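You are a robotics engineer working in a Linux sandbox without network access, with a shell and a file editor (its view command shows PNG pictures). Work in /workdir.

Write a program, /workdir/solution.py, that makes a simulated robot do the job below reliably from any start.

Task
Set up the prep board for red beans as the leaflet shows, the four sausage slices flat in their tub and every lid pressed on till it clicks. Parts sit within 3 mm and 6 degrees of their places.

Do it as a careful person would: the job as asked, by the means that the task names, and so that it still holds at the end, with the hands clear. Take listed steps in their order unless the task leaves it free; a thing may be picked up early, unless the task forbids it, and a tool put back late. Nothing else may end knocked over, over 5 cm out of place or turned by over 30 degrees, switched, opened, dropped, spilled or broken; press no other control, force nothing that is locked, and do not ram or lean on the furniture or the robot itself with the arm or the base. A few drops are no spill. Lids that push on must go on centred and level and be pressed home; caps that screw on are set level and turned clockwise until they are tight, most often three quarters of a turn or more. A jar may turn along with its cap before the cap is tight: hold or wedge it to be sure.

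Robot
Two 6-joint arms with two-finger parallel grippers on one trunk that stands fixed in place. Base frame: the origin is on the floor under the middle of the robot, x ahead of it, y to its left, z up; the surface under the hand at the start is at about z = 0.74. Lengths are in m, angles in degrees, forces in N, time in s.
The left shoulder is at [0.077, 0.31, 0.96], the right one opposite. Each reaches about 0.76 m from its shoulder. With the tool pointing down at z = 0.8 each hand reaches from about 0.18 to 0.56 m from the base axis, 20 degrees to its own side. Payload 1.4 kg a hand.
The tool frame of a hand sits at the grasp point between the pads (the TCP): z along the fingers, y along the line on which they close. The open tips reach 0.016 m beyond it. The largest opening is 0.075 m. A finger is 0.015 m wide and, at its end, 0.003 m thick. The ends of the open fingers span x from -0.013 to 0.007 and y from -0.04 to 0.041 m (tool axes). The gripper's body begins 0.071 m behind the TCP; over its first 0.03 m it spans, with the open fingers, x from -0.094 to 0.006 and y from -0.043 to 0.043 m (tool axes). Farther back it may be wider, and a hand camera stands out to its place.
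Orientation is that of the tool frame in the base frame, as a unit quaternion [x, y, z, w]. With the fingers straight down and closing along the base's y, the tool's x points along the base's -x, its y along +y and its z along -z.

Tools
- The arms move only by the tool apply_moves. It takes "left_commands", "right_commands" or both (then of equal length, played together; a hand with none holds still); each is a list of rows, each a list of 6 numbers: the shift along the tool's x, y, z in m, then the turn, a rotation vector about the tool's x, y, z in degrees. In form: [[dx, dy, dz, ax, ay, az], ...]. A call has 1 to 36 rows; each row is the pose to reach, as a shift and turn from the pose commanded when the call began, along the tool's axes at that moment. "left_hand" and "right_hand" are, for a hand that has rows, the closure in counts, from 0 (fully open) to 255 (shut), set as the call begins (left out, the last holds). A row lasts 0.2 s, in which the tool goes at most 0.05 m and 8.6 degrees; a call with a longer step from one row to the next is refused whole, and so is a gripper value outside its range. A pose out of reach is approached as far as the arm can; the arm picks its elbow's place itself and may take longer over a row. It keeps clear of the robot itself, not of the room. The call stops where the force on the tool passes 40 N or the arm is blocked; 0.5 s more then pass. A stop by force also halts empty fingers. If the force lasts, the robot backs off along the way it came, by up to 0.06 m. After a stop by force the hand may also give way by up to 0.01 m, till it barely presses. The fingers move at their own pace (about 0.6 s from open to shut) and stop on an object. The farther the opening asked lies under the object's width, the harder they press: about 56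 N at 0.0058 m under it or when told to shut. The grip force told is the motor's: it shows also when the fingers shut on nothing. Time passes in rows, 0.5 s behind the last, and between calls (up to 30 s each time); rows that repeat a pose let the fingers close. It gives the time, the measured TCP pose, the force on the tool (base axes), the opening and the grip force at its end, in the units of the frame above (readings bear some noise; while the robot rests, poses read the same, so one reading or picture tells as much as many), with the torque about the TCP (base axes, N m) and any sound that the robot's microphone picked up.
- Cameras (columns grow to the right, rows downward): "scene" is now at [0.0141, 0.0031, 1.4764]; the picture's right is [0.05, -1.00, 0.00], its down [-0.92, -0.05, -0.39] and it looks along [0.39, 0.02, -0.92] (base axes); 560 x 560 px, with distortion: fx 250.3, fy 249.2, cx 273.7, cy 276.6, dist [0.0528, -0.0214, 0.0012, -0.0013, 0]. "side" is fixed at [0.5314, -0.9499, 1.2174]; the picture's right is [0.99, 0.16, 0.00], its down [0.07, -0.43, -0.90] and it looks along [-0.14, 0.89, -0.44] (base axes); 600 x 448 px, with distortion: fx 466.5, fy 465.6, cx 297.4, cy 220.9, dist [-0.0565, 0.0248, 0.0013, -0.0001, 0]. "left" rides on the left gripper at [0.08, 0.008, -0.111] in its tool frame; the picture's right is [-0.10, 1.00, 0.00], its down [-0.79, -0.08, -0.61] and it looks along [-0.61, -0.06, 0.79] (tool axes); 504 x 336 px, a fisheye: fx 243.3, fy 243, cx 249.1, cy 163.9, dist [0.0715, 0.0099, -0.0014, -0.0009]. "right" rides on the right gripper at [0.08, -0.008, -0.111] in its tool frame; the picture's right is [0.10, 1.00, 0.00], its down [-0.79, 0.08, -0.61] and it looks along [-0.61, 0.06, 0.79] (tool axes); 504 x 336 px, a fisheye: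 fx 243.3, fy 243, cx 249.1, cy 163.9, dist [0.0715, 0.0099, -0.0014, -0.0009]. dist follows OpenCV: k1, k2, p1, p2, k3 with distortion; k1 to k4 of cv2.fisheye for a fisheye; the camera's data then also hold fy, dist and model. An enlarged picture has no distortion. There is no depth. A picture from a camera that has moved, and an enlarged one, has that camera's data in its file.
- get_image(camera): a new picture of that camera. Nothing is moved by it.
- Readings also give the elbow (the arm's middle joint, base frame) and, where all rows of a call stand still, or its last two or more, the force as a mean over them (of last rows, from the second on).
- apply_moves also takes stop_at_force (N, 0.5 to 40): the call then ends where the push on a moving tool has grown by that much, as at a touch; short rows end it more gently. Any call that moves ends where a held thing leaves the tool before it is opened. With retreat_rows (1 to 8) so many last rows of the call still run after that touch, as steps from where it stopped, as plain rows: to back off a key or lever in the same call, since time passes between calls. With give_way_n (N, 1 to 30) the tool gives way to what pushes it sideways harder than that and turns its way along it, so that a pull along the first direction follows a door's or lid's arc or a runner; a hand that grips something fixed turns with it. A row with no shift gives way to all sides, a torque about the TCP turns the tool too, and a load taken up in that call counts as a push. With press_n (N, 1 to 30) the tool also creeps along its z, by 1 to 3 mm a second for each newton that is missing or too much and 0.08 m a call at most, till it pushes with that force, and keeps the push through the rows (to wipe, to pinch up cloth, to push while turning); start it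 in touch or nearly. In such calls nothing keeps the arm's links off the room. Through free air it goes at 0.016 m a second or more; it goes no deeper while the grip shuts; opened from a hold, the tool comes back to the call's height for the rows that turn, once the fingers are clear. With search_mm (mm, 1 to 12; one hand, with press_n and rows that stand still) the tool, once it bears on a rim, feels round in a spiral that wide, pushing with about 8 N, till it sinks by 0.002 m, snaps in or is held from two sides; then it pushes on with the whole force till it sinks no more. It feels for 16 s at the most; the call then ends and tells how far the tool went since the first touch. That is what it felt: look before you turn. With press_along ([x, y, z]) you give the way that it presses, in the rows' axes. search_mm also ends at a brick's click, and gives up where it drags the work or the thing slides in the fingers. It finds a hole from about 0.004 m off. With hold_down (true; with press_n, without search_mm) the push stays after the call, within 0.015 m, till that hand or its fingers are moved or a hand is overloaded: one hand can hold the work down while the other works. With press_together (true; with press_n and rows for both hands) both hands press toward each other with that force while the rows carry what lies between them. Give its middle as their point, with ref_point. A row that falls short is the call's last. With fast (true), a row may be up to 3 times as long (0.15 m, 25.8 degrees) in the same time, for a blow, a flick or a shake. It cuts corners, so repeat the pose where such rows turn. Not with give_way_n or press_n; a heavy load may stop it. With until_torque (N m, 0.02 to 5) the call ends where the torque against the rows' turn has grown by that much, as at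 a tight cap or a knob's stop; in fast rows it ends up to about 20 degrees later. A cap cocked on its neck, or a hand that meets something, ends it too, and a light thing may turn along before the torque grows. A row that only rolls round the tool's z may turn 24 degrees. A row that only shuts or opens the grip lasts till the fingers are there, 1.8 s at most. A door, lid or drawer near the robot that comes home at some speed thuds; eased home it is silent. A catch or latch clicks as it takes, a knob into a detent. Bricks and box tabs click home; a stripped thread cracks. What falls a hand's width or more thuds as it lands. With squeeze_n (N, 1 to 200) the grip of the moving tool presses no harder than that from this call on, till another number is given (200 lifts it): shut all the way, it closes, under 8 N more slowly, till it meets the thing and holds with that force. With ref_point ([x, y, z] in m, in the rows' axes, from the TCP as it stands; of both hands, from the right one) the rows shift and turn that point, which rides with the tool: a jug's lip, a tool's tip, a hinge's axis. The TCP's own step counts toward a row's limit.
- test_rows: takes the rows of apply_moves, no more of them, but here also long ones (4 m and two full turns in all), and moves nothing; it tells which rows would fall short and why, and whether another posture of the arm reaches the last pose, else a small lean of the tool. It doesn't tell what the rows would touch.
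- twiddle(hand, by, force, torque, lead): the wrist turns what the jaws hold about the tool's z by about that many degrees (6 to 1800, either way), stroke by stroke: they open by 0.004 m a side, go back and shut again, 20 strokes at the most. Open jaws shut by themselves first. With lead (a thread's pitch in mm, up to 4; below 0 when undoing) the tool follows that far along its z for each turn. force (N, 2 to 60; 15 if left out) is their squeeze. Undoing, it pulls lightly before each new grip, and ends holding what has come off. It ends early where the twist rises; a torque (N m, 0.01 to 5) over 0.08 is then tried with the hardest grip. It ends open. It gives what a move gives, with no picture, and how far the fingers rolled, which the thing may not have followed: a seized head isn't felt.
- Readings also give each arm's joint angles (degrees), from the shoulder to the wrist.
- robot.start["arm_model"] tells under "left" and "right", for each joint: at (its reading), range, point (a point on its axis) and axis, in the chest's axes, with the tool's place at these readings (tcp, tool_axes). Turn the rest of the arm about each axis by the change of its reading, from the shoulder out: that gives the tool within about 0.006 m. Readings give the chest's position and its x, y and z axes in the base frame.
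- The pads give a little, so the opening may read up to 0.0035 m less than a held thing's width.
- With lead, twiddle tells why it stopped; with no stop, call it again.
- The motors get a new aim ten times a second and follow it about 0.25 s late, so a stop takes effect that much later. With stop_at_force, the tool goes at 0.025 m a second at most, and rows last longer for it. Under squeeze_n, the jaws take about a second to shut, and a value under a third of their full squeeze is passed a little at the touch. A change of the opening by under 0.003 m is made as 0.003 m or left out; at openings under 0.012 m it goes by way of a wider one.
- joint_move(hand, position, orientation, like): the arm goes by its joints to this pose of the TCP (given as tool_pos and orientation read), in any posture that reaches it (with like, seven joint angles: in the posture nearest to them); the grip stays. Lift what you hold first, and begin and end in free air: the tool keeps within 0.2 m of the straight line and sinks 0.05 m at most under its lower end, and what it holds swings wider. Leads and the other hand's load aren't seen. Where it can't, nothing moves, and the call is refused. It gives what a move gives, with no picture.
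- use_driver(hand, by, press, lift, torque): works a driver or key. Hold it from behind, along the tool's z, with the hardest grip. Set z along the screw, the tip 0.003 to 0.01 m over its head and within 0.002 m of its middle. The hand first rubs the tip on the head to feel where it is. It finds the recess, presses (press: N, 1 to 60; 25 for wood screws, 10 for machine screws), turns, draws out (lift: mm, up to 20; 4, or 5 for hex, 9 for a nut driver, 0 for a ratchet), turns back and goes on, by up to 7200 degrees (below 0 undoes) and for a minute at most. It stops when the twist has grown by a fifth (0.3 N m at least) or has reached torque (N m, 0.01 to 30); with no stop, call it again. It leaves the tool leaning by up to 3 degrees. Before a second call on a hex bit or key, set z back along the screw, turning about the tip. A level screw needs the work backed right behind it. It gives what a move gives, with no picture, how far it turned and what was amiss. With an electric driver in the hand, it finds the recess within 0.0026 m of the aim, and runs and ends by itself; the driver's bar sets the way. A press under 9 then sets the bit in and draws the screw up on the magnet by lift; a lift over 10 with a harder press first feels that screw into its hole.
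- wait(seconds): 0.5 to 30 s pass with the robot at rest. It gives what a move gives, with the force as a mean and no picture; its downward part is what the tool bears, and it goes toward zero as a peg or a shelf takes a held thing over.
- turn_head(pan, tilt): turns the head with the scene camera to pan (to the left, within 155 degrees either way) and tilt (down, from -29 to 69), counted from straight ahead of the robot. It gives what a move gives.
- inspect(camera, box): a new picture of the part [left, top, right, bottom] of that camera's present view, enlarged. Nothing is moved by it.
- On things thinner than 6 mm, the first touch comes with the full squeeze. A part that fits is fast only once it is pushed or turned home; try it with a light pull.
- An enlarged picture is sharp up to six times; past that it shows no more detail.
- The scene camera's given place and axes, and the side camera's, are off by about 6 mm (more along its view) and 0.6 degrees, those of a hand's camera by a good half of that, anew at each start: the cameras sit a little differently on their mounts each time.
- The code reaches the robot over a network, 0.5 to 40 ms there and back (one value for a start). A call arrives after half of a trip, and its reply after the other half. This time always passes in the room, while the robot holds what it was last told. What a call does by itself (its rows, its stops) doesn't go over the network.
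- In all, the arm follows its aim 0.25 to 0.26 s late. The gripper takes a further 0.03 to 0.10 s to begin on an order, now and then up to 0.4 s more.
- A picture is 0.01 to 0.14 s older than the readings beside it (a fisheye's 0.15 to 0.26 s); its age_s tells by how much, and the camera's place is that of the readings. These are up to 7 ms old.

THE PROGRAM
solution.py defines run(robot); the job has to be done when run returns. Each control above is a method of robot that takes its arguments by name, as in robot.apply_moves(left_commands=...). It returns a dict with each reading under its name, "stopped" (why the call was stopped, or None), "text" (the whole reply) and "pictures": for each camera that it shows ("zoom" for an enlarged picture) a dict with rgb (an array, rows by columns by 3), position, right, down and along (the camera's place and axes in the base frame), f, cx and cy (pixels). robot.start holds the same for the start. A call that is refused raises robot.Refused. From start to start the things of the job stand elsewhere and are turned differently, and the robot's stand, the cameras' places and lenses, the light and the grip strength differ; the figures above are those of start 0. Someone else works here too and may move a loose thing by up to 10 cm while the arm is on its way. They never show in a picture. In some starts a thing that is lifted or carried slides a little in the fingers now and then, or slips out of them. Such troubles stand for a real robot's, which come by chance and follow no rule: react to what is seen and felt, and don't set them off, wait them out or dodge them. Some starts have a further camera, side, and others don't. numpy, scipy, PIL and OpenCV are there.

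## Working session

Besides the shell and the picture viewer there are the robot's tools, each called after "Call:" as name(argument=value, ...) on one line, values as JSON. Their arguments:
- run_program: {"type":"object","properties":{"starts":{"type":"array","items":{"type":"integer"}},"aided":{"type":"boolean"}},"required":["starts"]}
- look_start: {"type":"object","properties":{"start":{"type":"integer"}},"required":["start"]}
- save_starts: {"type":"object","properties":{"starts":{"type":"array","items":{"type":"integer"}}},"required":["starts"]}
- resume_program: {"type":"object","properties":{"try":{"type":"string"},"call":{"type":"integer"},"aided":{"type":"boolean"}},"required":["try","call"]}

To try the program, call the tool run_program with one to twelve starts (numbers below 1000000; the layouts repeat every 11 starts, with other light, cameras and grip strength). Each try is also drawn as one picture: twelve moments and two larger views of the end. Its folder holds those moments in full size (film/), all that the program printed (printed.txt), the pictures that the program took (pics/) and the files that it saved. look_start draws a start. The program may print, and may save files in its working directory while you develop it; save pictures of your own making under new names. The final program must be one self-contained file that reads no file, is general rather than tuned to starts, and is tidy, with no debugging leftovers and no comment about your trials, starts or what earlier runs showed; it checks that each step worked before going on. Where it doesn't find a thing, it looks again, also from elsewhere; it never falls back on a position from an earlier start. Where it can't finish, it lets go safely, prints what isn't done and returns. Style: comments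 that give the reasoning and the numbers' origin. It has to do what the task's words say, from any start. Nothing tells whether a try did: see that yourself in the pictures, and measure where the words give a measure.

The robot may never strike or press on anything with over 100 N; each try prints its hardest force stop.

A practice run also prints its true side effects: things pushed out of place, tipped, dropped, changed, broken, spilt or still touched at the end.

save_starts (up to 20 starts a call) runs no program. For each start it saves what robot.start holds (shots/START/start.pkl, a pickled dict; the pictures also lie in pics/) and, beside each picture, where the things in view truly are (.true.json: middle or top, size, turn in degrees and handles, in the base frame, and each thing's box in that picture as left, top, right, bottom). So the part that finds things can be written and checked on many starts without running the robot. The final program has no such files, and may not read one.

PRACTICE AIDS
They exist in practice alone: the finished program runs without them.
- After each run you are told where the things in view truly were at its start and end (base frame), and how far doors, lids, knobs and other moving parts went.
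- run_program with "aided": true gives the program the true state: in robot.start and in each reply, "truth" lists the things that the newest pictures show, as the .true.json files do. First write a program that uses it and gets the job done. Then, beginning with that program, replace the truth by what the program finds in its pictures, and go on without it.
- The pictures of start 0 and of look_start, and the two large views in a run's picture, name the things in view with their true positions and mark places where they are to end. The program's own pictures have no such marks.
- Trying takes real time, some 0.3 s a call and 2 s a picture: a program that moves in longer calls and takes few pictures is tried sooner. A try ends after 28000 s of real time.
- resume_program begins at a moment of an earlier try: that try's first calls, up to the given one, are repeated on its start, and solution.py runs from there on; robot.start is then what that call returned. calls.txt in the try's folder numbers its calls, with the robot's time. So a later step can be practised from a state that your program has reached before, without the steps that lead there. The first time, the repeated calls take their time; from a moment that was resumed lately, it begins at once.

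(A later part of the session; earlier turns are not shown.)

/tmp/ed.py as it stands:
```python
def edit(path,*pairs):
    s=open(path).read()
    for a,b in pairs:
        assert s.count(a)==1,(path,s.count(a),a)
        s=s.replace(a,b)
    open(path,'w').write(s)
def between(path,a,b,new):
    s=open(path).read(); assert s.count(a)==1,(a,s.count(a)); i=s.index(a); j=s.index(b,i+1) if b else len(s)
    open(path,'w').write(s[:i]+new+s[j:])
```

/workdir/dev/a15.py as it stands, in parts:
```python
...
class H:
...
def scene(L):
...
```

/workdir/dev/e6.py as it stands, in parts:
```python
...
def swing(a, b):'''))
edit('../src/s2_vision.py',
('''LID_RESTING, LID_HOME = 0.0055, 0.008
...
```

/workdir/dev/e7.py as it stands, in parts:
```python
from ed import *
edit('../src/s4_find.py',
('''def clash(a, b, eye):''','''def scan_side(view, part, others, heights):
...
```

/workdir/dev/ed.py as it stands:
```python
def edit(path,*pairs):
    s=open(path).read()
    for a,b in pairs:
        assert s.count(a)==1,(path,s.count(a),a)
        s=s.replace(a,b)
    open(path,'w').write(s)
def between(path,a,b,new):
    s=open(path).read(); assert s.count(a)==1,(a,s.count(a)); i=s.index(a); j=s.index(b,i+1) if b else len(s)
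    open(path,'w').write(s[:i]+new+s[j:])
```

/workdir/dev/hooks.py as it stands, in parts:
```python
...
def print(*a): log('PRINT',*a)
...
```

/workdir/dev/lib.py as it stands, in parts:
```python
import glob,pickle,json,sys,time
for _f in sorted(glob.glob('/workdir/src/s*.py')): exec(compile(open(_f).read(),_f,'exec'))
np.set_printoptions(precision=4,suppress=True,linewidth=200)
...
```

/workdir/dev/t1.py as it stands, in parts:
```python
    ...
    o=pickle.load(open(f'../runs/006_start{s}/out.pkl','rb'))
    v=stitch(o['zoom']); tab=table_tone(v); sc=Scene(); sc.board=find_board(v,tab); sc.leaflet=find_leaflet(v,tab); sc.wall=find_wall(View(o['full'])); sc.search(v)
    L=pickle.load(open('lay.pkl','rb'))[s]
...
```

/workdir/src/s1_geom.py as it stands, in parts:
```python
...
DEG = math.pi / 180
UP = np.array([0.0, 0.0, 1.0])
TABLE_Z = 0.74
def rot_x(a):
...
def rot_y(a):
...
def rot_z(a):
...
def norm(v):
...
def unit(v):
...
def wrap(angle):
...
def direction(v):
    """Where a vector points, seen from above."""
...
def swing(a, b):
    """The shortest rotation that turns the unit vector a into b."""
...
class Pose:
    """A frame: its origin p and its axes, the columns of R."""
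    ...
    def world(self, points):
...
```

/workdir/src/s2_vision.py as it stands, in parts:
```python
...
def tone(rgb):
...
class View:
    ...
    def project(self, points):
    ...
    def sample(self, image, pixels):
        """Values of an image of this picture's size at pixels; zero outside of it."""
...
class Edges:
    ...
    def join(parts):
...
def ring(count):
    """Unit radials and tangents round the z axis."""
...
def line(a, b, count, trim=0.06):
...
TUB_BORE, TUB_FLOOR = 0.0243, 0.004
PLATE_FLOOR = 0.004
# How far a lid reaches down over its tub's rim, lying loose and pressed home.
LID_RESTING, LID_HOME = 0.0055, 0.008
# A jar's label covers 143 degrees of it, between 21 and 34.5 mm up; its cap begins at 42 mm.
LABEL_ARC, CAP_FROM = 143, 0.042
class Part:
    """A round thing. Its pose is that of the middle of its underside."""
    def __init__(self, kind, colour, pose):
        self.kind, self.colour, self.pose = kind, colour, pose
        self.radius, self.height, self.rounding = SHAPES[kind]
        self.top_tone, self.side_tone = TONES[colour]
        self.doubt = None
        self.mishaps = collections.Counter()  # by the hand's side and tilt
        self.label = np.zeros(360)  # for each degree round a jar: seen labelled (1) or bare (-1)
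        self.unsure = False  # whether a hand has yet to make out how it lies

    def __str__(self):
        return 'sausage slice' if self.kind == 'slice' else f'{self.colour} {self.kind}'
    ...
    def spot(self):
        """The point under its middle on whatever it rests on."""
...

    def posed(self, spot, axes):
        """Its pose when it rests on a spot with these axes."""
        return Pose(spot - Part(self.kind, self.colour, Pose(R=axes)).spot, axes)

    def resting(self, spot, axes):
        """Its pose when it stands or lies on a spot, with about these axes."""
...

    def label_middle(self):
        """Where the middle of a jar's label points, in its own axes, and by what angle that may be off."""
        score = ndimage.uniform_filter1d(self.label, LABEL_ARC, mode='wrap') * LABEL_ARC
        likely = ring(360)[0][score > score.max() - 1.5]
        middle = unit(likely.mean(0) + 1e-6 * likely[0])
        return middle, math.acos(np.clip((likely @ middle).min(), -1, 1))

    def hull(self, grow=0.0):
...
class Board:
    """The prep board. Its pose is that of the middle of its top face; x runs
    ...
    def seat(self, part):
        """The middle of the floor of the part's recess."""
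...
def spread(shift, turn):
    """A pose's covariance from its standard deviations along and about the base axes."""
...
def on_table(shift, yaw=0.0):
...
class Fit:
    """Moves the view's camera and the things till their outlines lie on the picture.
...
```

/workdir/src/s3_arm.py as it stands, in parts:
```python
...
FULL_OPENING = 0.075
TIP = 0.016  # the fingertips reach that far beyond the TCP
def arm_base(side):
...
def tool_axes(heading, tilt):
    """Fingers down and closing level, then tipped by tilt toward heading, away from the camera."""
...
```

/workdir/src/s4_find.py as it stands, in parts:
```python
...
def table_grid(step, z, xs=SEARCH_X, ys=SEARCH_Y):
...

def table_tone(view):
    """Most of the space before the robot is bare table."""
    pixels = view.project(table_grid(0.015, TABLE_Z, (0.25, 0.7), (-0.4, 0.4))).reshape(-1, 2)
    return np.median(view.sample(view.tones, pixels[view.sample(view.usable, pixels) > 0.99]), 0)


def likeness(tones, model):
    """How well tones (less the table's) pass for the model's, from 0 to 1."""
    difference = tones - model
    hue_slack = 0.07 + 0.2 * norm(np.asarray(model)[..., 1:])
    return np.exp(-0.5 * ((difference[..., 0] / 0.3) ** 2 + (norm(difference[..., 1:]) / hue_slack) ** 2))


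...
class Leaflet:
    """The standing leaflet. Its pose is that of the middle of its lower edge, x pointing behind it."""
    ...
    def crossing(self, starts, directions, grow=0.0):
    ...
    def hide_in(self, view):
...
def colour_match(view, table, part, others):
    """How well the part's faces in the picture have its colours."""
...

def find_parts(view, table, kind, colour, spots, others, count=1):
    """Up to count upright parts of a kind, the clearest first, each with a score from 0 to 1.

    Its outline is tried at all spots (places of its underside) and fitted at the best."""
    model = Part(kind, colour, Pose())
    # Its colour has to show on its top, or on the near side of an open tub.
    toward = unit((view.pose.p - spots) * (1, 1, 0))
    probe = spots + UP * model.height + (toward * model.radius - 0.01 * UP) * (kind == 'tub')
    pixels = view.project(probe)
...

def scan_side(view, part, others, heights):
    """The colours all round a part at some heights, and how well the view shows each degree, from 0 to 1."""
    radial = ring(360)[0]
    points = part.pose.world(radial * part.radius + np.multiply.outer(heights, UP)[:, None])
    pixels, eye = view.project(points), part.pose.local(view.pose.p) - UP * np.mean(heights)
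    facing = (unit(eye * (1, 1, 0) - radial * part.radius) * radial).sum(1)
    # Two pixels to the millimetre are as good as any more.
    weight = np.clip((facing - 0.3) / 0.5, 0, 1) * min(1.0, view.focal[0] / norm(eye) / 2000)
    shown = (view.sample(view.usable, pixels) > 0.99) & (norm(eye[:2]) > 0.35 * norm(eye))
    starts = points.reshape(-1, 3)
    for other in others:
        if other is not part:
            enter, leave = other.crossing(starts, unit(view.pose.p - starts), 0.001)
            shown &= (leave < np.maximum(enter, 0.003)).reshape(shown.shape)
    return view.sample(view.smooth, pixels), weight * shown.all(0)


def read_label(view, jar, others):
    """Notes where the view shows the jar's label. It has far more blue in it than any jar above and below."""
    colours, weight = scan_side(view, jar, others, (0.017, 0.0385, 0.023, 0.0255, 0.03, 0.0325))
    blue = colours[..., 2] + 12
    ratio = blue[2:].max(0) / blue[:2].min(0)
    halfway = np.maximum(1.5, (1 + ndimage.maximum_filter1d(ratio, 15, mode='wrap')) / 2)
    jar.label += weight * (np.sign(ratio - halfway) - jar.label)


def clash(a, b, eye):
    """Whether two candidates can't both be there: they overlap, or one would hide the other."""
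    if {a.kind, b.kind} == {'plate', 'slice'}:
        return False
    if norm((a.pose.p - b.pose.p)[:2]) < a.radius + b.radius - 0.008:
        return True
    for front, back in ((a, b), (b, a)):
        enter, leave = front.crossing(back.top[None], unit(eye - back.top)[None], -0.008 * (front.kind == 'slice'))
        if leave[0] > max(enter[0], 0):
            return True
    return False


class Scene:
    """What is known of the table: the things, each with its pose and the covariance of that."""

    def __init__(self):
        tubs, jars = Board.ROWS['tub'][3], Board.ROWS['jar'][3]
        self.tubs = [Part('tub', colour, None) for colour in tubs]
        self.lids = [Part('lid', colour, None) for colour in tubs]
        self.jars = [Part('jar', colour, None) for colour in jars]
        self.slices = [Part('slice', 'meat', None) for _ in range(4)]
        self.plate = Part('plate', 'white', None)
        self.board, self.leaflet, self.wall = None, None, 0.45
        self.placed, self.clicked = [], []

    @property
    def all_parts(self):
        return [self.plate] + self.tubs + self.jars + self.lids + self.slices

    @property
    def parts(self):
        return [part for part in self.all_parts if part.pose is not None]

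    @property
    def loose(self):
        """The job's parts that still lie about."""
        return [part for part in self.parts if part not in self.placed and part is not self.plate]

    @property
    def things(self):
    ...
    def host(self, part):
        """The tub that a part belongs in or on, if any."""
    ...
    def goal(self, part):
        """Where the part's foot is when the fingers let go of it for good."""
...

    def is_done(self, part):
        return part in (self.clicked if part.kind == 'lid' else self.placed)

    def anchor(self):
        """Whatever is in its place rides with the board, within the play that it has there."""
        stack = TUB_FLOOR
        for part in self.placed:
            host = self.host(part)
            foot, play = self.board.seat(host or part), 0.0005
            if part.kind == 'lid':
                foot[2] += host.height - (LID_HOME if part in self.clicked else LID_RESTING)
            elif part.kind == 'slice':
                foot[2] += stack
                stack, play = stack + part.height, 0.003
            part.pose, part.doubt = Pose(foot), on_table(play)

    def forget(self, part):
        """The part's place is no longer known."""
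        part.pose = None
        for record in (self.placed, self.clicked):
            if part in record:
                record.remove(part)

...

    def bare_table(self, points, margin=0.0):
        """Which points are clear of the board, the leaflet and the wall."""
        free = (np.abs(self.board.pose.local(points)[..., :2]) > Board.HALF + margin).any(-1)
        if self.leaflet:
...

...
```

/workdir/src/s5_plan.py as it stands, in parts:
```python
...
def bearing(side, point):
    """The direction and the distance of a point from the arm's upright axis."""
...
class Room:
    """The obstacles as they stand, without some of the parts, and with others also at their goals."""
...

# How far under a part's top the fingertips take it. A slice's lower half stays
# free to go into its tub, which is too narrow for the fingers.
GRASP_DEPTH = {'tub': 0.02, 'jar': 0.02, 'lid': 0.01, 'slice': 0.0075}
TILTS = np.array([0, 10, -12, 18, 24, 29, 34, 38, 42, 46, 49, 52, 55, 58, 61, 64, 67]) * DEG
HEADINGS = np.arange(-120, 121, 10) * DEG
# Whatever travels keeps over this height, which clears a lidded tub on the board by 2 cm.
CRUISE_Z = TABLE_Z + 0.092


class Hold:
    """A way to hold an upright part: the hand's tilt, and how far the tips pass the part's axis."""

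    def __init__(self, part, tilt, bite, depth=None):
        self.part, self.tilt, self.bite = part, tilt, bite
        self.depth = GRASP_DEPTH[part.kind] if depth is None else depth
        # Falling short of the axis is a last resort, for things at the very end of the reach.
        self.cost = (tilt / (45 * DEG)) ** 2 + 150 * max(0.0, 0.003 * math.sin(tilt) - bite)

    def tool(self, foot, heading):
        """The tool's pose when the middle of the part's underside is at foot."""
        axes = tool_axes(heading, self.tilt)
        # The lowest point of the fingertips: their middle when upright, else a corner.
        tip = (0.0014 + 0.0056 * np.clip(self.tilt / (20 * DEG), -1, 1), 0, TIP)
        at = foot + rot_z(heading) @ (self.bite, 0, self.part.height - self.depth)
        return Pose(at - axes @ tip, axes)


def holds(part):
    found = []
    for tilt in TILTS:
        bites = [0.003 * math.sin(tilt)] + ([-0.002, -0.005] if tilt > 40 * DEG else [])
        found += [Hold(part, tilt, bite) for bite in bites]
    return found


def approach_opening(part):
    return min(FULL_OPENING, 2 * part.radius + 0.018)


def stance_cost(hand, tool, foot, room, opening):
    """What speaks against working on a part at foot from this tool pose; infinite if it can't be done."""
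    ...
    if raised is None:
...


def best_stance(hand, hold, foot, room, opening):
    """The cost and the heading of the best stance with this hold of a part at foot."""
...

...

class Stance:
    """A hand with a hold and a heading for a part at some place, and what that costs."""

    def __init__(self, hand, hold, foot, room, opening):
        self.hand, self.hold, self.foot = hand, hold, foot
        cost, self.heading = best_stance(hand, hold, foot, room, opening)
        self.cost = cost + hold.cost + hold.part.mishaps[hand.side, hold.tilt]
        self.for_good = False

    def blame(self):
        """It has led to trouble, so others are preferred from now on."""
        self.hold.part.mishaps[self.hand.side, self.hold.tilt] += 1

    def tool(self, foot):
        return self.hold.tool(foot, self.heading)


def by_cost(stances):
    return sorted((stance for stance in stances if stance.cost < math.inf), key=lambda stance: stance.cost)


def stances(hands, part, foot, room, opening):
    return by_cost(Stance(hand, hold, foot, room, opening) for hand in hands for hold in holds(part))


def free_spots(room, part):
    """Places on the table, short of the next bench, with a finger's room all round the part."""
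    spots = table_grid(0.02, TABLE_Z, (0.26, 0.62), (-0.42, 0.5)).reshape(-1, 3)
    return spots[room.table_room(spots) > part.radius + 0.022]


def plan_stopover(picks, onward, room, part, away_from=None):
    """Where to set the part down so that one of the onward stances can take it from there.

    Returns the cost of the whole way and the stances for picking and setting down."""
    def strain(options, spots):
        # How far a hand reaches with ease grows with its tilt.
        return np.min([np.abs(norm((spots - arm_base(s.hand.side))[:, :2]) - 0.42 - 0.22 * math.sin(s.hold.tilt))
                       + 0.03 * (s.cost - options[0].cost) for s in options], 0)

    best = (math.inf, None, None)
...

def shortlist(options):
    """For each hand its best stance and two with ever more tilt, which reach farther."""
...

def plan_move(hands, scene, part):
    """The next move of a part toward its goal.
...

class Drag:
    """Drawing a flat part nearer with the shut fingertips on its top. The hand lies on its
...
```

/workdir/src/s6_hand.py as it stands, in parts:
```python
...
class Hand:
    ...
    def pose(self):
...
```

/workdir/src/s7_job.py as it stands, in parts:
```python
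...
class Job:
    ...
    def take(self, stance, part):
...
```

View /workdir/pics/a.png

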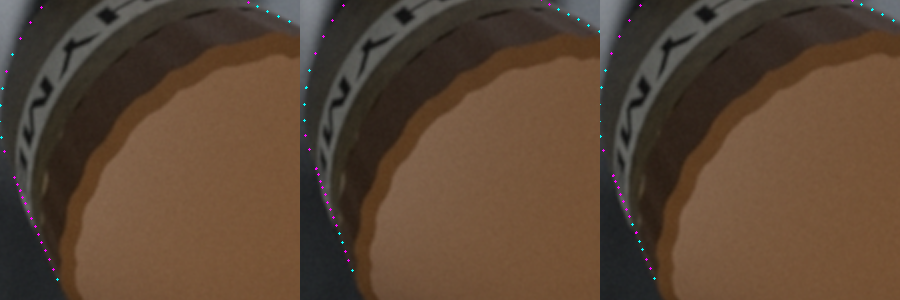

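```bash
cd /workdir; cp -r src src_bak4; cd dev; cat > e1.py <<'E'
from ed import *
S='/workdir/src/'
edit(S+'s2_vision.py',
('''    def label_middle(self):
        """Where the middle of a jar's label points, in its own axes, and by what angle that may be off."""
        score = ndimage.uniform_filter1d(self.label, LABEL_ARC, mode='wrap') * LABEL_ARC
        likely = ring(360)[0][score > score.max() - 1.5]
        middle = unit(likely.mean(0) + 1e-6 * likely[0])
        return middle, math.acos(np.clip((likely @ middle).min(), -1, 1))
''','''    def flipped(self):
        """Its pose with the ends swapped."""
        return Pose(self.top, self.pose.R @ rot_x(math.pi))

    def label_middles(self):
        """Where the middle of a jar's label may point, in its own axes, for all that has been seen."""
        score = ndimage.uniform_filter1d(self.label, LABEL_ARC, mode='wrap') * LABEL_ARC
        return ring(360)[0][score > score.max() - 1.5]

    @property
    def label_known(self):
        middles = self.label_middles()
        return (middles @ middles.T).min() > math.cos(8 * DEG)
'''),
('''        self.unsure = False  # whether a hand has yet to make out how it lies
''','''        self.unsure = False  # whether a hand has yet to make out how it lies
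        self.mirages = []  # where the head has seen it and a hand has not
'''))

between(S+'s4_find.py','def table_tone(view):','def likeness','''def table_tone(view, spots=None):
    """The tone at most of these spots; by default at most of the space before the robot."""
    if spots is None:
        spots = table_grid(0.015, TABLE_Z, (0.25, 0.7), (-0.4, 0.4))
    pixels = view.project(spots).reshape(-1, 2)
    return np.median(view.sample(view.tones, pixels[view.sample(view.usable, pixels) > 0.99]), 0)


''')
between(S+'s4_find.py','def find_parts(','def scan_side','''# How a part may rest: its axes with x toward the camera, the doubt of these, and a
# handicap, since the freer an outline is, the sooner it fits something else.
UPRIGHT = ([np.eye(3)], on_table(0.005), 0.0)
LYING = ([rot_z(turn * DEG) @ rot_y(90 * DEG) for turn in np.arange(-90, 90, 22.5)], on_table(0.005, 10 * DEG), 0.06)
LEANING = ([rot_z(turn * DEG) @ rot_y(40 * DEG) for turn in range(0, 360, 45)], spread(0.004, 12 * DEG), 0.15)


def find_parts(view, table, like, spots, others, ways, count=1):
    """Up to count parts like the given one, the clearest first, each with a score from 0 to 1.

    Its outline is tried at all spots, resting in each of the ways, and fitted where it does best."""
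    found = []
    for attitudes, doubt, handicap in ways:
        scores = np.array([outline_scores(view, table, like, spots, axes) for axes in attitudes])
        for _ in range(2 * count + 3):
            attitude, best = np.unravel_index(scores.argmax(), scores.shape)
            if scores[attitude, best] < 0.15:
                break
            scores[:, norm(spots - spots[best]) < 0.015] = 0
            axes = rot_z(direction(view.pose.p - spots[best])) @ attitudes[attitude]
            part = Part(like.kind, like.colour, like.posed(spots[best], axes))
            fit = Fit(view, {part: doubt}, others, reach=0)
            if fit.seen[part] > 0.35:
                match = min(1.0, colour_match(view, table, part, others) / 0.55)
                mirages = sum(norm(part.middle - mirage) < 0.025 for mirage in like.mirages)
                found.append((fit.support[part] * match - handicap - 0.2 * mirages, part))
    chosen = []
    for quality, part in sorted(found, key=lambda pair: -pair[0]):
        if all(norm(part.middle - other.middle) > 1.7 * part.radius for _, other in chosen):
            chosen.append((quality, part))
    return chosen[:count]


def outline_scores(view, table, like, spots, axes):
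    """For each spot, how much of a part's outline shows there, with the part's colour within."""
    model = Part(like.kind, like.colour, like.posed(np.zeros(3), axes))
    toward = unit((view.pose.p - spots) * (1, 1, 0))

    def tones_at(local, rows):
        points = (spots[rows, None] + toward[rows, None] * local[:, :1]
                  + np.cross(UP, toward[rows])[:, None] * local[:, 1:2] + UP * local[:, 2:])
        return view.sample(view.tones, view.project(points)) - table

    # A jar's label and a tub's mouth look otherwise, but its colour has to show near one end.
    tones = tones_at(line(model.pose.p, model.top, 2, 0.1), slice(None))
    rows = np.maximum(likeness(tones, model.top_tone), likeness(tones, model.side_tone)).max(1) > 0.2
    rows &= view.sample(view.usable, view.project(spots + model.middle)) > 0.5
    scores = np.zeros(len(spots))
    if rows.any():
        eye = view.pose.p - spots[rows]
        edges = model.edges(np.array([np.median(norm(eye[:, :2])), 0, np.median(eye[:, 2])]))[::3]
        inside, outside = (tones_at(edges.points + offset * edges.normals, rows) for offset in (-0.002, 0.002))
        inner = np.maximum(likeness(inside, edges.inner), likeness(inside, model.side_tone))
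        scores[rows] = (np.clip(norm(inside - outside) / 0.25, 0, 1) * inner).mean(1)
    return scores


''')
between(S+'s4_find.py','def read_label(','class Scene','''def read_label(view, jar, others):
    """Notes where the view shows the jar's label. It has far more blue in it than any jar above and below."""
    colours, weight = scan_side(view, jar, others, (0.017, 0.0385, 0.023, 0.0255, 0.03, 0.0325))
    blue = colours[..., 2] + 12
    ratio = blue[2:].max(0) / blue[:2].min(0)
    labelled = ratio > np.maximum(1.5, (1 + ndimage.maximum_filter1d(ratio, 15, mode='wrap')) / 2)
    for sign, stretches in ((1, labelled), (-1, ~labelled)):
        # Stretches of under 9 degrees are letters or glints.
        long = ndimage.grey_opening(stretches & (weight > 0), 9, mode='wrap')
        jar.label += long * weight * (sign - jar.label)


def cap_evidence(view, jar, others):
    """By how much more the hue steps where the jar's cap should begin than as far from its other end."""
    heights = CAP_FROM + np.array([0.0045, -0.004])
    colours, weight = scan_side(view, jar, others, np.r_[heights, jar.height - heights])
    hues = np.einsum('hnc,n->hc', tone(colours)[..., 1:], weight) / (weight.sum() + 1e-9)
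    return norm(hues[0] - hues[1]) - norm(hues[2] - hues[3])


def rim_contrast(view, part):
    """How much the brightness varies just inside the rim of the end that faces the camera."""
    z = part.height * (part.pose.local(view.pose.p)[2] > part.height / 2)
    rings = np.multiply.outer(part.radius - np.arange(0.0018, 0.0065, 0.0005), ring(48)[0])
    brightness = view.sample(view.tones, view.project(part.pose.world(rings + z * UP)))[..., 0]
    return np.percentile(np.ptp(brightness, axis=0), 65)


def is_reversed(view, part, others):
    """Whether the view shows the part's ends the other way round than its pose has them."""
    top_shows = part.pose.local(view.pose.p)[2] > part.height / 2
    if part.kind == 'jar':
        return cap_evidence(view, part, others) < 0
    if part.kind == 'slice':
        return part.pose.lean > 90 * DEG
    # A tub is open at its top and a lid underneath; their other ends are plain.
    return (rim_contrast(view, part) > 0.15) != (top_shows == (part.kind == 'tub'))


def clash(a, b, eye):
    """Whether two candidates can't both be there: they overlap, or one would hide the other."""
    low, high = sorted((a, b), key=lambda part: part.spot[2])
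    apart = norm((a.middle - b.middle)[:2])
    if apart < low.radius + 0.01 and high.spot[2] > low.spot[2] + 2 * low.rise - 0.007:
        return False  # The one lies on the other.
    if apart < sum(min(part.radius, part.height / 2) if part.fallen else part.radius for part in (a, b)) - 0.008:
        return True
    for front, back in ((a, b), (b, a)):
        crown = back.middle + UP * back.rise
        enter, leave = front.crossing(crown[None], unit(eye - crown)[None], -0.008 * (front.kind == 'slice'))
        if leave[0] > max(enter[0], 0):
            return True
    return False


''')
edit(S+'s4_find.py',
('''    def is_done(self, part):
''','''    def label_turn(self, jar, axes):
        """By what angle a jar with these axes has to be turned for its label to face the board's front."""
        return wrap(direction(-self.board.pose.R[:, 1]) - direction(axes @ jar.label_middles().mean(0)))

    def is_done(self, part):
'''),
('''            part.pose, part.doubt = Pose(foot), on_table(play)
''','''            part.pose, part.doubt = part.resting(foot, part.pose.R), on_table(play)
'''),
('''        part.pose = None
        for record''','''        part.pose = None
        part.label[:] = 0
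        for record'''))
between(S+'s4_find.py','    def bare_table(self',None,'''    def ground(self, spots):
        """Of spots on the table those short of the leaflet and the wall, raised onto whatever is there."""
        free = spots[:, 1] < self.wall
        if self.leaflet:
            local = self.leaflet.pose.local(spots)
            free &= (local[:, 0] < 0) | (np.abs(local[:, 1]) > Leaflet.HALF_WIDTH)
        spots, board = spots[free], self.board
        spots[(np.abs(board.pose.local(spots)[:, :2]) < Board.HALF).all(1), 2] = board.pose.p[2]
        floors = [(board.seat(part), 0.008) for part in self.tubs + self.jars]
        floors += [(part.top, part.radius) for part in self.placed if part.kind != 'slice']
        if self.plate.pose is not None:
            floors.append((self.plate.pose.p + PLATE_FLOOR * UP, self.plate.radius - 0.01))
        for middle, radius in floors:
            spots[norm((spots - middle)[:, :2]) < radius, 2] = middle[2]
        return spots

    def search(self, view, tidy=False):
        """Looks for the parts whose place isn't known. While all is tidy, they stand upright on the table."""
        table = table_tone(view)
        if self.leaflet:
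            self.leaflet.hide_in(view)
        missing = [part for part in self.all_parts if part.pose is None]
        for colour in dict.fromkeys(part.colour for part in missing):
            wanted = [part for part in missing if part.colour == colour]
            spots = self.ground(table_grid(0.003, TABLE_Z).reshape(-1, 3))
            options = {}
            for like in {part.kind: part for part in wanted}.values():
                if tidy or like is self.plate:
                    places, ways = spots[spots[:, 2] < RAISED_Z], [UPRIGHT]
                else:
                    places, ways = spots, [UPRIGHT, LYING, LEANING]
                found = find_parts(view, table, like, places, self.things, ways, 6 if like.kind == 'slice' else 3)
                options[like.kind] = [(quality, part) for quality, part in found if quality > 0.35
                                      and not any(clash(part, other, view.pose.p) for other in self.parts)]
            # Things of one colour pass for each other, so they are chosen together.
            best, chosen = 0.0, ()
            for choice in itertools.product(*(options[part.kind] + [(0.0, None)] for part in wanted)):
                total = sum(quality for quality, _ in choice)
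                there = [part for _, part in choice if part]
                if total > best and not any(clash(a, b, view.pose.p) for a, b in itertools.combinations(there, 2)):
                    best, chosen = total, choice
            for part, (_, found) in zip(wanted, chosen):
                if found:
                    # The head camera's errors bend the map, the more the farther from the board.
                    part.pose, part.unsure = found.pose, part.unsure or found.astray
                    part.doubt = on_table(0.002 + 0.008 * norm(found.pose.p - self.board.pose.p))

    def make_out(self, view, part, near):
        """Finds from a close view how a part lies near some point; returns whether it is there."""
        others = [thing for thing in self.things if thing is not part]
        spots = self.ground(table_grid(0.002, TABLE_Z, *(near[:2, None] + (-0.045, 0.045))).reshape(-1, 3))
        around = self.ground(table_grid(0.01, TABLE_Z).reshape(-1, 3))
        table = table_tone(view, around[around[:, 2] == TABLE_Z])
        found = [(quality, other) for quality, other in
                 find_parts(view, table, part, spots, others, [UPRIGHT, LYING, LEANING], 3)
                 if not any(clash(other, known, view.pose.p) for known in self.parts if known is not part)]
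        if not found or found[0][0] < 0.3:
            return False
        # It may lean a little, or lie higher than thought.
        tries = []
        for doubt, handicap in ((on_table(0.003, 4 * DEG), 0.0), (spread(0.004, 8 * DEG), 0.1)):
            part.pose, part.doubt = found[0][1].pose, doubt
            for _ in range(2):
                support = Fit(view, {part: doubt}, others, reach=0).support[part]
            tries.append((support - handicap, part.pose, doubt / 2))
        support, part.pose, part.doubt = max(tries, key=lambda option: option[0])
        if is_reversed(view, part, others):
            part.pose = part.flipped()
        return support > 0.45
''')
edit(S+'s2_vision.py',
('''    def posed(self, spot, axes):
''','''    @property
    def astray(self):
        """Whether it is anything but upright on the table or the plate."""
        return self.fallen or self.spot[2] > RAISED_Z

    def posed(self, spot, axes):
'''),
('''PLATE_FLOOR = 0.004
''','''PLATE_FLOOR = 0.004
RAISED_Z = TABLE_Z + 0.0065  # between the plate's floor and a recess's
'''))
E
python3 e1.py && time python3 t1.py
```

```text
0 [] []
1 [('orange jar', array([0.4839, 0.5658, 0.758 ])), ('yellow jar', array([0.5108, 0.4798, 0.7507]))] []
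2 [] []
3 [] []
4 [('brown jar', array([0.6667, 0.3843, 0.7538]))] []
5 [] []
6 [] []
7 [] []
8 [('yellow jar', array([0.4003, 0.6258, 0.758 ]))] []
9 [('brown jar', array([0.5399, 0.2739, 0.7547]))] []
10 [] []
real	8m46.457s
user	8m2.043s
sys	0m46.613s
```

```bash
cd /workdir/dev; sed -i 's/sc.search(v)/sc.search(v,True)/' t1.py; (time python3 t1.py) > t1.out 2>&1 &
cd /workdir/dev; cat > e2.py <<'E'
from ed import *
S='/workdir/src/'
between(S+'s5_plan.py','# How far under a part\'s top the fingertips take it.','def stance_cost','''# How far under a part's top the fingertips take it. A slice's lower half stays
# free to go into its tub, which is too narrow for the fingers.
GRASP_DEPTH = {'tub': 0.02, 'jar': 0.02, 'lid': 0.01, 'slice': 0.0075}
# How much wider than a part the fingers are to take it, and to let go of it in its place.
TAKING, LEAVING = 0.018, 0.009
TILTS = np.array([0, 10, -12, 18, 24, 29, 34, 38, 42, 46, 49, 52, 55, 58, 61, 64, 67]) * DEG
HEADINGS = np.arange(36) * 10 * DEG
# Which heading it comes to if the one of the row is turned by that of the column.
TURNED = np.add.outer(np.arange(36), np.arange(36)) % 36
# Whatever travels keeps over this height, which clears a lidded tub on the board by 2 cm.
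CRUISE_Z = TABLE_Z + 0.092


class Hold:
    """A way to hold an upright part: the hand's tilt, and how far the tips pass the part's axis."""

    axis = UP

    def __init__(self, part, tilt, bite, depth=None):
        self.part, self.tilt, self.bite, self.width = part, tilt, bite, 2 * part.radius
        self.depth = GRASP_DEPTH[part.kind] if depth is None else depth
        # Falling short of the axis is a last resort, for things at the very end of the reach.
        self.cost = (tilt / (45 * DEG)) ** 2 + 150 * max(0.0, 0.003 * math.sin(tilt) - bite)

    def tool(self, spot, heading):
        """The tool's pose when the part stands on a spot."""
        axes = tool_axes(heading, self.tilt)
        # The lowest point of the fingertips: their middle when upright, else a corner.
        tip = (0.0014 + 0.0056 * np.clip(self.tilt / (20 * DEG), -1, 1), 0, TIP)
        at = spot + rot_z(heading) @ (self.bite, 0, self.part.height - self.depth)
        return Pose(at - axes @ tip, axes)

    def grasp(self, heading):
        """The tool's pose for taking the part where it is."""
        return self.tool(self.part.pose.p, heading)


class Clasp:
    """A way to hold a part that has fallen: the hand's tilt, where the part's axis points
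    at heading zero, and how far along that axis the fingertips pass it."""

    bite = 0.0
    PASS = 0.007

    def __init__(self, part, tilt, axis, along):
        self.part, self.tilt, self.axis, self.along = part, tilt, axis, along
        self.width = part.height if abs(axis[1]) > 0.7 else 2 * part.radius
        self.depth = max(part.rise, part.radius) + self.PASS
        self.cost = (tilt / (60 * DEG)) ** 2

    def on(self, pose, heading):
        axes = tool_axes(heading, self.tilt)
        return Pose(pose.world(UP * self.along) - axes @ (0, 0, TIP - self.PASS), axes)

    def tool(self, spot, heading):
        return self.on(self.part.posed(spot, rot_z(heading) @ swing(UP, self.axis)), heading)

    def grasp(self, heading=None):
        """The part's axis leaves no choice of heading."""
        return self.on(self.part.pose, self.heading)

    @property
    def heading(self):
        return direction(self.part.pose.R[:, 2]) - direction(self.axis)

    def leaning(self, lean):
        """The same hold after the hand has tipped the part to this lean."""
        now = math.atan2(self.axis[0], self.axis[2])
        then = math.copysign(lean, now)
        return Clasp(self.part, self.tilt + now - then, rot_y(then) @ UP, self.along)


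def holds(part):
    found = []
    for tilt in TILTS:
        bites = [0.003 * math.sin(tilt)] + ([-0.002, -0.005] if tilt > 40 * DEG else [])
        found += [Hold(part, tilt, bite) for bite in bites]
    return found


''')
between(S+'s5_plan.py','def best_stance','def free_spots','''class Stance:
    """A hand with a hold for a part on some spot: what each heading costs, and the one to take."""

    def __init__(self, hand, hold, spot, room, play=TAKING, headings=HEADINGS):
        self.hand, self.hold, self.spot = hand, hold, spot
        self.opening = min(FULL_OPENING, hold.width + play)
        azimuth, distance = bearing(hand.side, spot)
        self.costs = np.full(len(headings), math.inf)
        # No heading reaches farther than this.
        if distance + hold.bite < 0.56 + 0.22 * abs(math.sin(hold.tilt)):
            for i in np.flatnonzero(np.abs(wrap(np.array(headings) - azimuth)) < 125 * DEG):
                self.costs[i] = stance_cost(hand, hold.tool(spot, headings[i]), spot, room, self.opening)
        self.costs += hold.cost + hold.part.mishaps[hand.side, hold.tilt]
        self.heading = headings[self.costs.argmin()]
        self.for_good = False

    @property
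    def cost(self):
        return self.costs.min()

    def blame(self):
        """It has led to trouble, so others are preferred from now on."""
        self.hold.part.mishaps[self.hand.side, self.hold.tilt] += 1

    def facing(self, heading):
        stance = copy.copy(self)
        stance.heading = heading
        return stance

    def tool(self, spot):
        return self.hold.tool(spot, self.heading)


def by_cost(options):
    return sorted((option for option in options if option.cost < math.inf), key=lambda option: option.cost)


def stances(hands, part, spot, room, play=TAKING):
    return by_cost(Stance(hand, hold, spot, room, play) for hand in hands for hold in holds(part))


class Move:
    """Picking a part up and setting it down, with the headings that make its whole way cheapest.

    rest is what remains of that way, by how many headings this move turns the part."""

    def __init__(self, pick, put, rest):
        costs = pick.costs[:, None] + put.costs[TURNED]
        first, turn = np.unravel_index((costs + rest).argmin(), costs.shape)
        self.pick, self.put = pick.facing(HEADINGS[first]), put.facing(HEADINGS[TURNED[first, turn]])
        # The same as rest, for the move before this one.
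        self.remaining = (costs.min(0) + rest[TURNED]).min(1)
        self.cost = self.remaining[0]


ANY_TURN = np.zeros(36)


''')
between(S+'s5_plan.py','def plan_stopover','def shortlist','''def spread_out(spots, gap):
    """The spots in their order, but for those within gap of an earlier one."""
    while len(spots):
        yield spots[0]
        spots = spots[norm(spots - spots[0]) > gap]


def plan_stopover(picks, onward, room, part, rest=ANY_TURN, away_from=None):
    """The best move to a spot from which one of the onward stances can go on with the part, or None."""
    def strain(options, spots):
        # How far a hand reaches with ease grows with its tilt.
        return np.min([np.abs(norm((spots - arm_base(s.hand.side))[:, :2]) - 0.42 - 0.22 * math.sin(s.hold.tilt))
                       + 0.03 * (s.cost - options[0].cost) for s in options], 0)

    moves = []
    spots = free_spots(room, part)
    if away_from is not None:
        spots = spots[norm(spots - away_from) > 0.13]
    order = np.argsort(np.maximum(strain(picks, spots), strain(onward, spots)))
    for tried, spot in enumerate(spread_out(spots[order], 0.029)):
        if tried >= (12 if moves else 60):
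            break
        then = np.min([Move(Stance(s.hand, s.hold, spot, room), s, rest).remaining for s in onward], 0)
        if then.min() < (moves[0].cost if moves else math.inf):
            moves = by_cost(moves + [Move(pick, Stance(pick.hand, pick.hold, spot, room), then) for pick in picks])
    return moves[0] if moves else None


''')
between(S+'s5_plan.py','def plan_move','class Drag','''def plan_move(hands, scene, part, turn=None):
    """The next move of a part toward its goal, where it may have to arrive turned by some angle.

    It leads to the goal or to a stopover; if there is no way, it is None."""
    room = Room(scene, [part])
    picks = stances(hands, part, part.pose.p, room)
    puts = stances(hands, part, scene.goal(part), Room(scene, [part, scene.host(part)]), LEAVING)
    rest = ANY_TURN
    for put in puts:
        # A steep hand sees and presses better, so the last stance counts double.
        put.costs, put.for_good = 2 * put.costs, True
        if turn is not None:
            # The exact heading will lie somewhere between this one and the next.
            put.costs = ndimage.maximum_filter1d(put.costs, 3, mode='wrap')
            rest = np.where(np.arange(36) == round(turn / HEADINGS[1]) % 36, 0, math.inf)
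    puts = by_cost(puts)
    if not picks or not puts:
        return None
    moves = by_cost(Move(pick, put, rest) for pick in picks for put in puts
                    if pick.hand is put.hand and (pick.hold.tilt, pick.hold.bite) == (put.hold.tilt, put.hold.bite))
    # Every further grasp is a risk of its own.
    detour = 1.0
    if not moves or moves[0].cost > picks[0].cost + puts[0].cost + 2 * detour:
        stopover = plan_stopover(shortlist(picks), shortlist(puts), room, part, rest)
        if stopover and (not moves or stopover.cost + detour < moves[0].cost):
            return stopover
    if moves:
        return moves[0]
    return plan_fetch(picks, room, part) if picks[0].hold.tilt > 20 * DEG else None


def plan_fetch(picks, room, part, away_from=None):
    """A move that brings the part to where a steep hand can take it, or None."""
    if not picks:
        return None
    steep = copy.copy(picks[0])
    steep.hold, steep.costs = Hold(part, 10 * DEG, 0.0), ANY_TURN
    return plan_stopover(shortlist(picks), [steep], room, part, away_from=away_from)


def plan_rescue(hands, scene, coming):
    """A move that fetches a loose part before the coming one shuts it in at its goal, or None."""
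    for part in scene.loose:
        if part is coming or part.fallen or norm(part.pose.p - scene.goal(coming)) > 0.24:
            continue
        now, then = (stances(hands, part, part.pose.p, room)
                     for room in (Room(scene, [part]), Room(scene, [part, coming], [coming])))
        if now and (not then or then[0].cost > now[0].cost + 1):
            move = plan_fetch(now, Room(scene, [part], scene.tubs + scene.lids), part)
            if move:
                return move
    return None


def plan_clearing(hands, scene, part):
    """A move that sets aside a loose neighbour which keeps the hands from the part, or None."""
    for other in sorted(scene.loose, key=lambda other: norm(other.pose.p - part.pose.p))[1:4]:
        room = Room(scene, [part, other])
        if not other.fallen and (clasps(hands, part, room) if part.fallen else stances(hands, part, part.pose.p, room)):
            room = Room(scene, [other])
            move = plan_fetch(stances(hands, other, other.pose.p, room), room, other, part.pose.p)
            if move:
                return move
    return None


def clasps(hands, part, room):
    """The stances for taking a fallen part: across its round, or end to end if it lies."""
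    lean, height = part.pose.lean, part.height
    # Stood up, it is to be held high, so that the slanted hand keeps off the table.
    high = max(height / 2, height - 0.015)
    grips = [(rot_y(sign * lean) @ UP, high if lean < 110 * DEG else height - high) for sign in (1, -1)]
    if abs(lean - 90 * DEG) < 10 * DEG:
        grips += [(rot_x(sign * 90 * DEG) @ UP, height / 2) for sign in (1, -1)]
    options = [Clasp(part, tilt * DEG, axis, along) for axis, along in grips for tilt in range(-55, 70, 5)]
    return by_cost(Stance(hand, hold, part.spot, room, headings=[hold.heading]) for hand in hands for hold in options)


Step = collections.namedtuple('Step', 'cost pick put')


def plan_righting(hands, scene, part):
    """A move that stands a fallen part up, or else lays it where that can be done next, or None.

    The hand tips it about the line on which the fingers close. Let go at up to half the
    lean at which it would topple, it drops onto its foot."""
    room = Room(scene, [part])
    picks = clasps(hands, part, room)
    most = math.atan2(2 * part.radius, part.height) / 2
    leans = {lean: 0.7 * lean / most for lean in (0, most / 2, most)}
    spots = free_spots(room, part)
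    spots = spots[np.argsort(norm(spots - part.spot))]

    @functools.cache
    def places(hand):
        """Two spots at each of some distances from the arm, as near to the part as may be."""
        distances = norm((spots - arm_base(hand.side))[:, :2])
        return [spot for distance in np.arange(0.27, 0.6, 0.06)
                for spot in itertools.islice(spread_out(spots[np.abs(distances - distance) < 0.015], 0.1), 2)]

    def puts(hand, hold):
        return by_cost(Stance(hand, hold, spot, room) for spot in places(hand)) if abs(hold.tilt) < 70 * DEG else []

    steps = by_cost(Step(pick.cost + put.cost + cost, pick, put)
                    for pick in picks if pick.hold.width > part.height + 0.006 or pick.hold.axis[1] == 0
                    for lean, cost in leans.items() for put in puts(pick.hand, pick.hold.leaning(lean)))
    return steps[0] if steps else None


''')
E
python3 e2.py; sleep 100; cat t1.out
```

```text
0 [] []
1 [] []
2 [] []
3 [] []
4 [] []
5 [] []
6 [] []
7 [] []
8 [] []
9 [] []
10 [] []

real	1m12.996s
user	1m12.798s
sys	0m4.764s
```

```bash
cd /workdir/dev; cat a15.py | head -30; python3 - <<'E'
from ed import *
edit('/workdir/src/s5_plan.py',
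("""        self.width = part.height if abs(axis[1]) > 0.7 else 2 * part.radius
""","""        self.endwise = abs(axis[1]) > 0.7
        self.width = part.height if self.endwise else 2 * part.radius
"""),
("if pick.hold.width > part.height + 0.006 or pick.hold.axis[1] == 0","if not pick.hold.endwise"))
E
cat > f1.py <<'E'
from a15 import *
def empty():
    sc=Scene(); sc.board=Board(Pose((1.5,0,.762))); sc.wall=.9; return sc
for kind in sys.argv[1:]:
    print(kind)
    for r in (.27,.33,.39,.45,.51,.57,.63):
        row=[]
        for d in (0,30,60,90,120,150,180):
            sc=empty(); p={'jar':sc.jars,'tub':sc.tubs,'lid':sc.lids,'slice':sc.slices}[kind][0]
            p.pose=p.posed(np.array([.06+r,-.3,TABLE_Z]),rot_z(d*DEG)@rot_y(90*DEG))
            hs=[H('right')]; t0=time.time(); s=plan_righting(hs,sc,p); pk=clasps(hs,p,Room(sc,[p]))
            row.append(f'{s.cost:4.1f} {s.pick.hold.tilt/DEG:3.0f}>{s.put.hold.tilt/DEG:3.0f}' if s else f'   ({len(pk):2d})     ')
        print(r,' | '.join(row),f'{time.time()-t0:.0f}s',flush=True)
E
python3 f1.py jar lid > f1a.out & python3 f1.py tub slice > f1b.out; wait; cat f1a.out f1b.out
```

```text
from lib import *
LAY=pickle.load(open('lay.pkl','rb'))
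class H:
    def __init__(s,side): s.side=side; s.calibration=Calibration(side)
HS=[H(s) for s in SIDES]
def scene(L):
    sc=Scene(); sc.board=Board(Pose(*L['board'])); sc.leaflet=Leaflet(Pose(*L['leaf'])); sc.wall=L['wall']
    for p,x in zip(sc.all_parts,L['parts']): p.pose=Pose(x)
    return sc
def best(part,foot,room,op):
    o=[(c+ho.cost,h.side[0],round(ho.tilt/DEG),round(ho.bite*1e3),round(wrap(hd-bearing(h.side,foot)[0])/DEG)) for h in HS for ho in holds(part) for c,hd in [best_stance(h,ho,foot,room,op)]]
    return min(o)
if __name__=='__main__':
  for s,L in enumerate(LAY):
    t0=time.time(); sc=scene(L); out=[]
    for p in sc.all_parts[1:]:
        r=min(bearing(h,p.pose.p)[1] for h in SIDES)
        if r<.55: continue
        b=best(p,p.pose.p,Room(sc,[p]),approach_opening(p))
        if b[0]>2.5: out.append(f'{p} r={r:.3f} now={b[0]:.1f},{b[1:]} bare={best(p,p.pose.p,Room(sc,sc.parts),approach_opening(p))[0]:.1f}')
    print(s,round(time.time()-t0),*out,sep='\n   ')
jar
0.27  1.8 -20> 54 |  1.7 -25> 57 |  1.5 -35> 55 |  1.5 -35> 55 |  1.7  45>-45 |    (37)      |    (40)      1s
0.33  2.0 -15> 59 |  2.0 -15> 59 |  1.7 -25> 57 |  1.5 -35> 55 |  1.6  45>-45 |  1.7  35>-47 |  1.8  30>-44 3s
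0.39  2.9 -10> 64 |  2.5 -10> 64 |  2.0 -15> 59 |  1.6 -35> 55 |  1.6  45>-45 |  1.5  45>-45 |  1.5  45>-45 4s
0.45    (46)      |    (29)      |    (26)      |  1.7 -35> 55 |  1.6  45>-45 |  1.5  45>-45 |  1.4  45>-45 4s
0.51    ( 9)      |    (19)      |    (19)      |    (10)      |  1.6  45>-45 |  1.5  45>-45 |  1.4  45>-45 4s
0.57    ( 6)      |    (10)      |    (11)      |    ( 7)      |  1.6  45>-45 |  1.5  45>-45 |  1.4  45>-45 3s
0.63    ( 4)      |    ( 3)      |    ( 3)      |    ( 4)      |    ( 3)      |  1.5  45>-45 |  1.4  45>-45 3s
lid
0.27  1.2 -20> 32 |  1.2 -20> 32 |  1.2 -25> 27 |  1.3 -25> 27 |  1.3  25>-27 |  1.5  20>-32 |  1.5  15>-37 2s
0.33  1.3 -10> 42 |  1.3 -15> 37 |  1.2 -25> 27 |  1.3 -25> 27 |  1.3  30>-22 |  1.2  30>-22 |  1.2  30>-22 5s
0.39  1.5  -5> 47 |  1.5  -5> 47 |  1.3 -15> 37 |  1.3 -25> 27 |  1.3  30>-22 |  1.2  30>-22 |  1.2  30>-22 5s
0.45  1.9   0> 52 |  1.8   0> 52 |  1.7   0> 52 |  1.3 -25> 27 |  1.3  30>-22 |  1.2  30>-22 |  1.2  30>-22 5s
0.51    (10)      |    (21)      |    (21)      |    (10)      |  1.3  30>-22 |  1.2  30>-22 |  1.2  30>-22 4s
0.57    ( 8)      |    (12)      |    (12)      |    ( 8)      |  1.4  45>-26 |  1.2  30>-22 |  1.2  30>-22 4s
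0.63    ( 5)      |    ( 4)      |    ( 4)      |    ( 5)      |    ( 4)      |  1.3  45>-26 |  1.3  40>-31 2s
tub
0.27  1.7 -20> 49 |  1.6 -20> 49 |  1.5 -30> 50 |  1.4 -40> 50 |  1.7  45>-45 |  2.2  15>-54 |  3.2  15>-54 1s
0.33  1.9 -10> 59 |  1.8 -15> 54 |  1.6 -25> 55 |  1.5 -40> 50 |  1.6  45>-45 |  1.6  35>-45 |  1.6  30>-50 4s
0.39  2.2  -5> 64 |  2.1  -5> 64 |  1.9 -15> 54 |  1.5 -40> 50 |  1.6  45>-45 |  1.4  45>-45 |  1.4  45>-45 5s
0.45    (48)      |  3.9   0> 69 |  2.6  -5> 64 |  1.6 -30> 50 |  1.6  45>-45 |  1.4  45>-45 |  1.4  45>-45 5s
0.51    (10)      |    (21)      |    (20)      |    (10)      |  1.5  45>-45 |  1.4  45>-45 |  1.4  45>-45 5s
0.57    ( 7)      |    (12)      |    (11)      |    ( 8)      |  1.5  45>-45 |  1.4  45>-45 |  1.4  45>-45 4s
0.63    ( 5)      |    ( 4)      |    ( 4)      |    ( 5)      |    ( 4)      |  1.4  45>-45 |  1.4  45>-45 3s
slice
0.27  1.3 -20> 34 |  1.3 -25> 29 |  1.3 -25> 29 |  1.4 -25> 29 |  1.4  30>-24 |  1.5  20>-34 |  1.7  20>-34 2s
0.33  1.4 -15> 39 |  1.3 -15> 39 |  1.3 -25> 29 |  1.4 -25> 29 |  1.4  30>-24 |  1.3  30>-24 |  1.3  30>-24 4s
0.39  1.6  -5> 49 |  1.5 -10> 44 |  1.4 -15> 39 |  1.4 -25> 29 |  1.4  30>-24 |  1.3  30>-24 |  1.3  30>-24 4s
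0.45  2.0   0> 54 |  2.0   0> 54 |  1.7  -5> 49 |  1.4 -25> 29 |  1.4  30>-24 |  1.3  30>-24 |  1.3  30>-24 4s
0.51    (10)      |    (20)      |    (20)      |    (10)      |  1.4  30>-24 |  1.3  30>-24 |  1.3  30>-24 4s
0.57    ( 7)      |    (11)      |    (11)      |    ( 7)      |  1.5  45>-27 |  1.3  30>-24 |  1.3  30>-24 3s
0.63    ( 4)      |    ( 3)      |    ( 3)      |    ( 4)      |    ( 3)      |  1.4  45>-27 |  1.3  40>-32 2s
```

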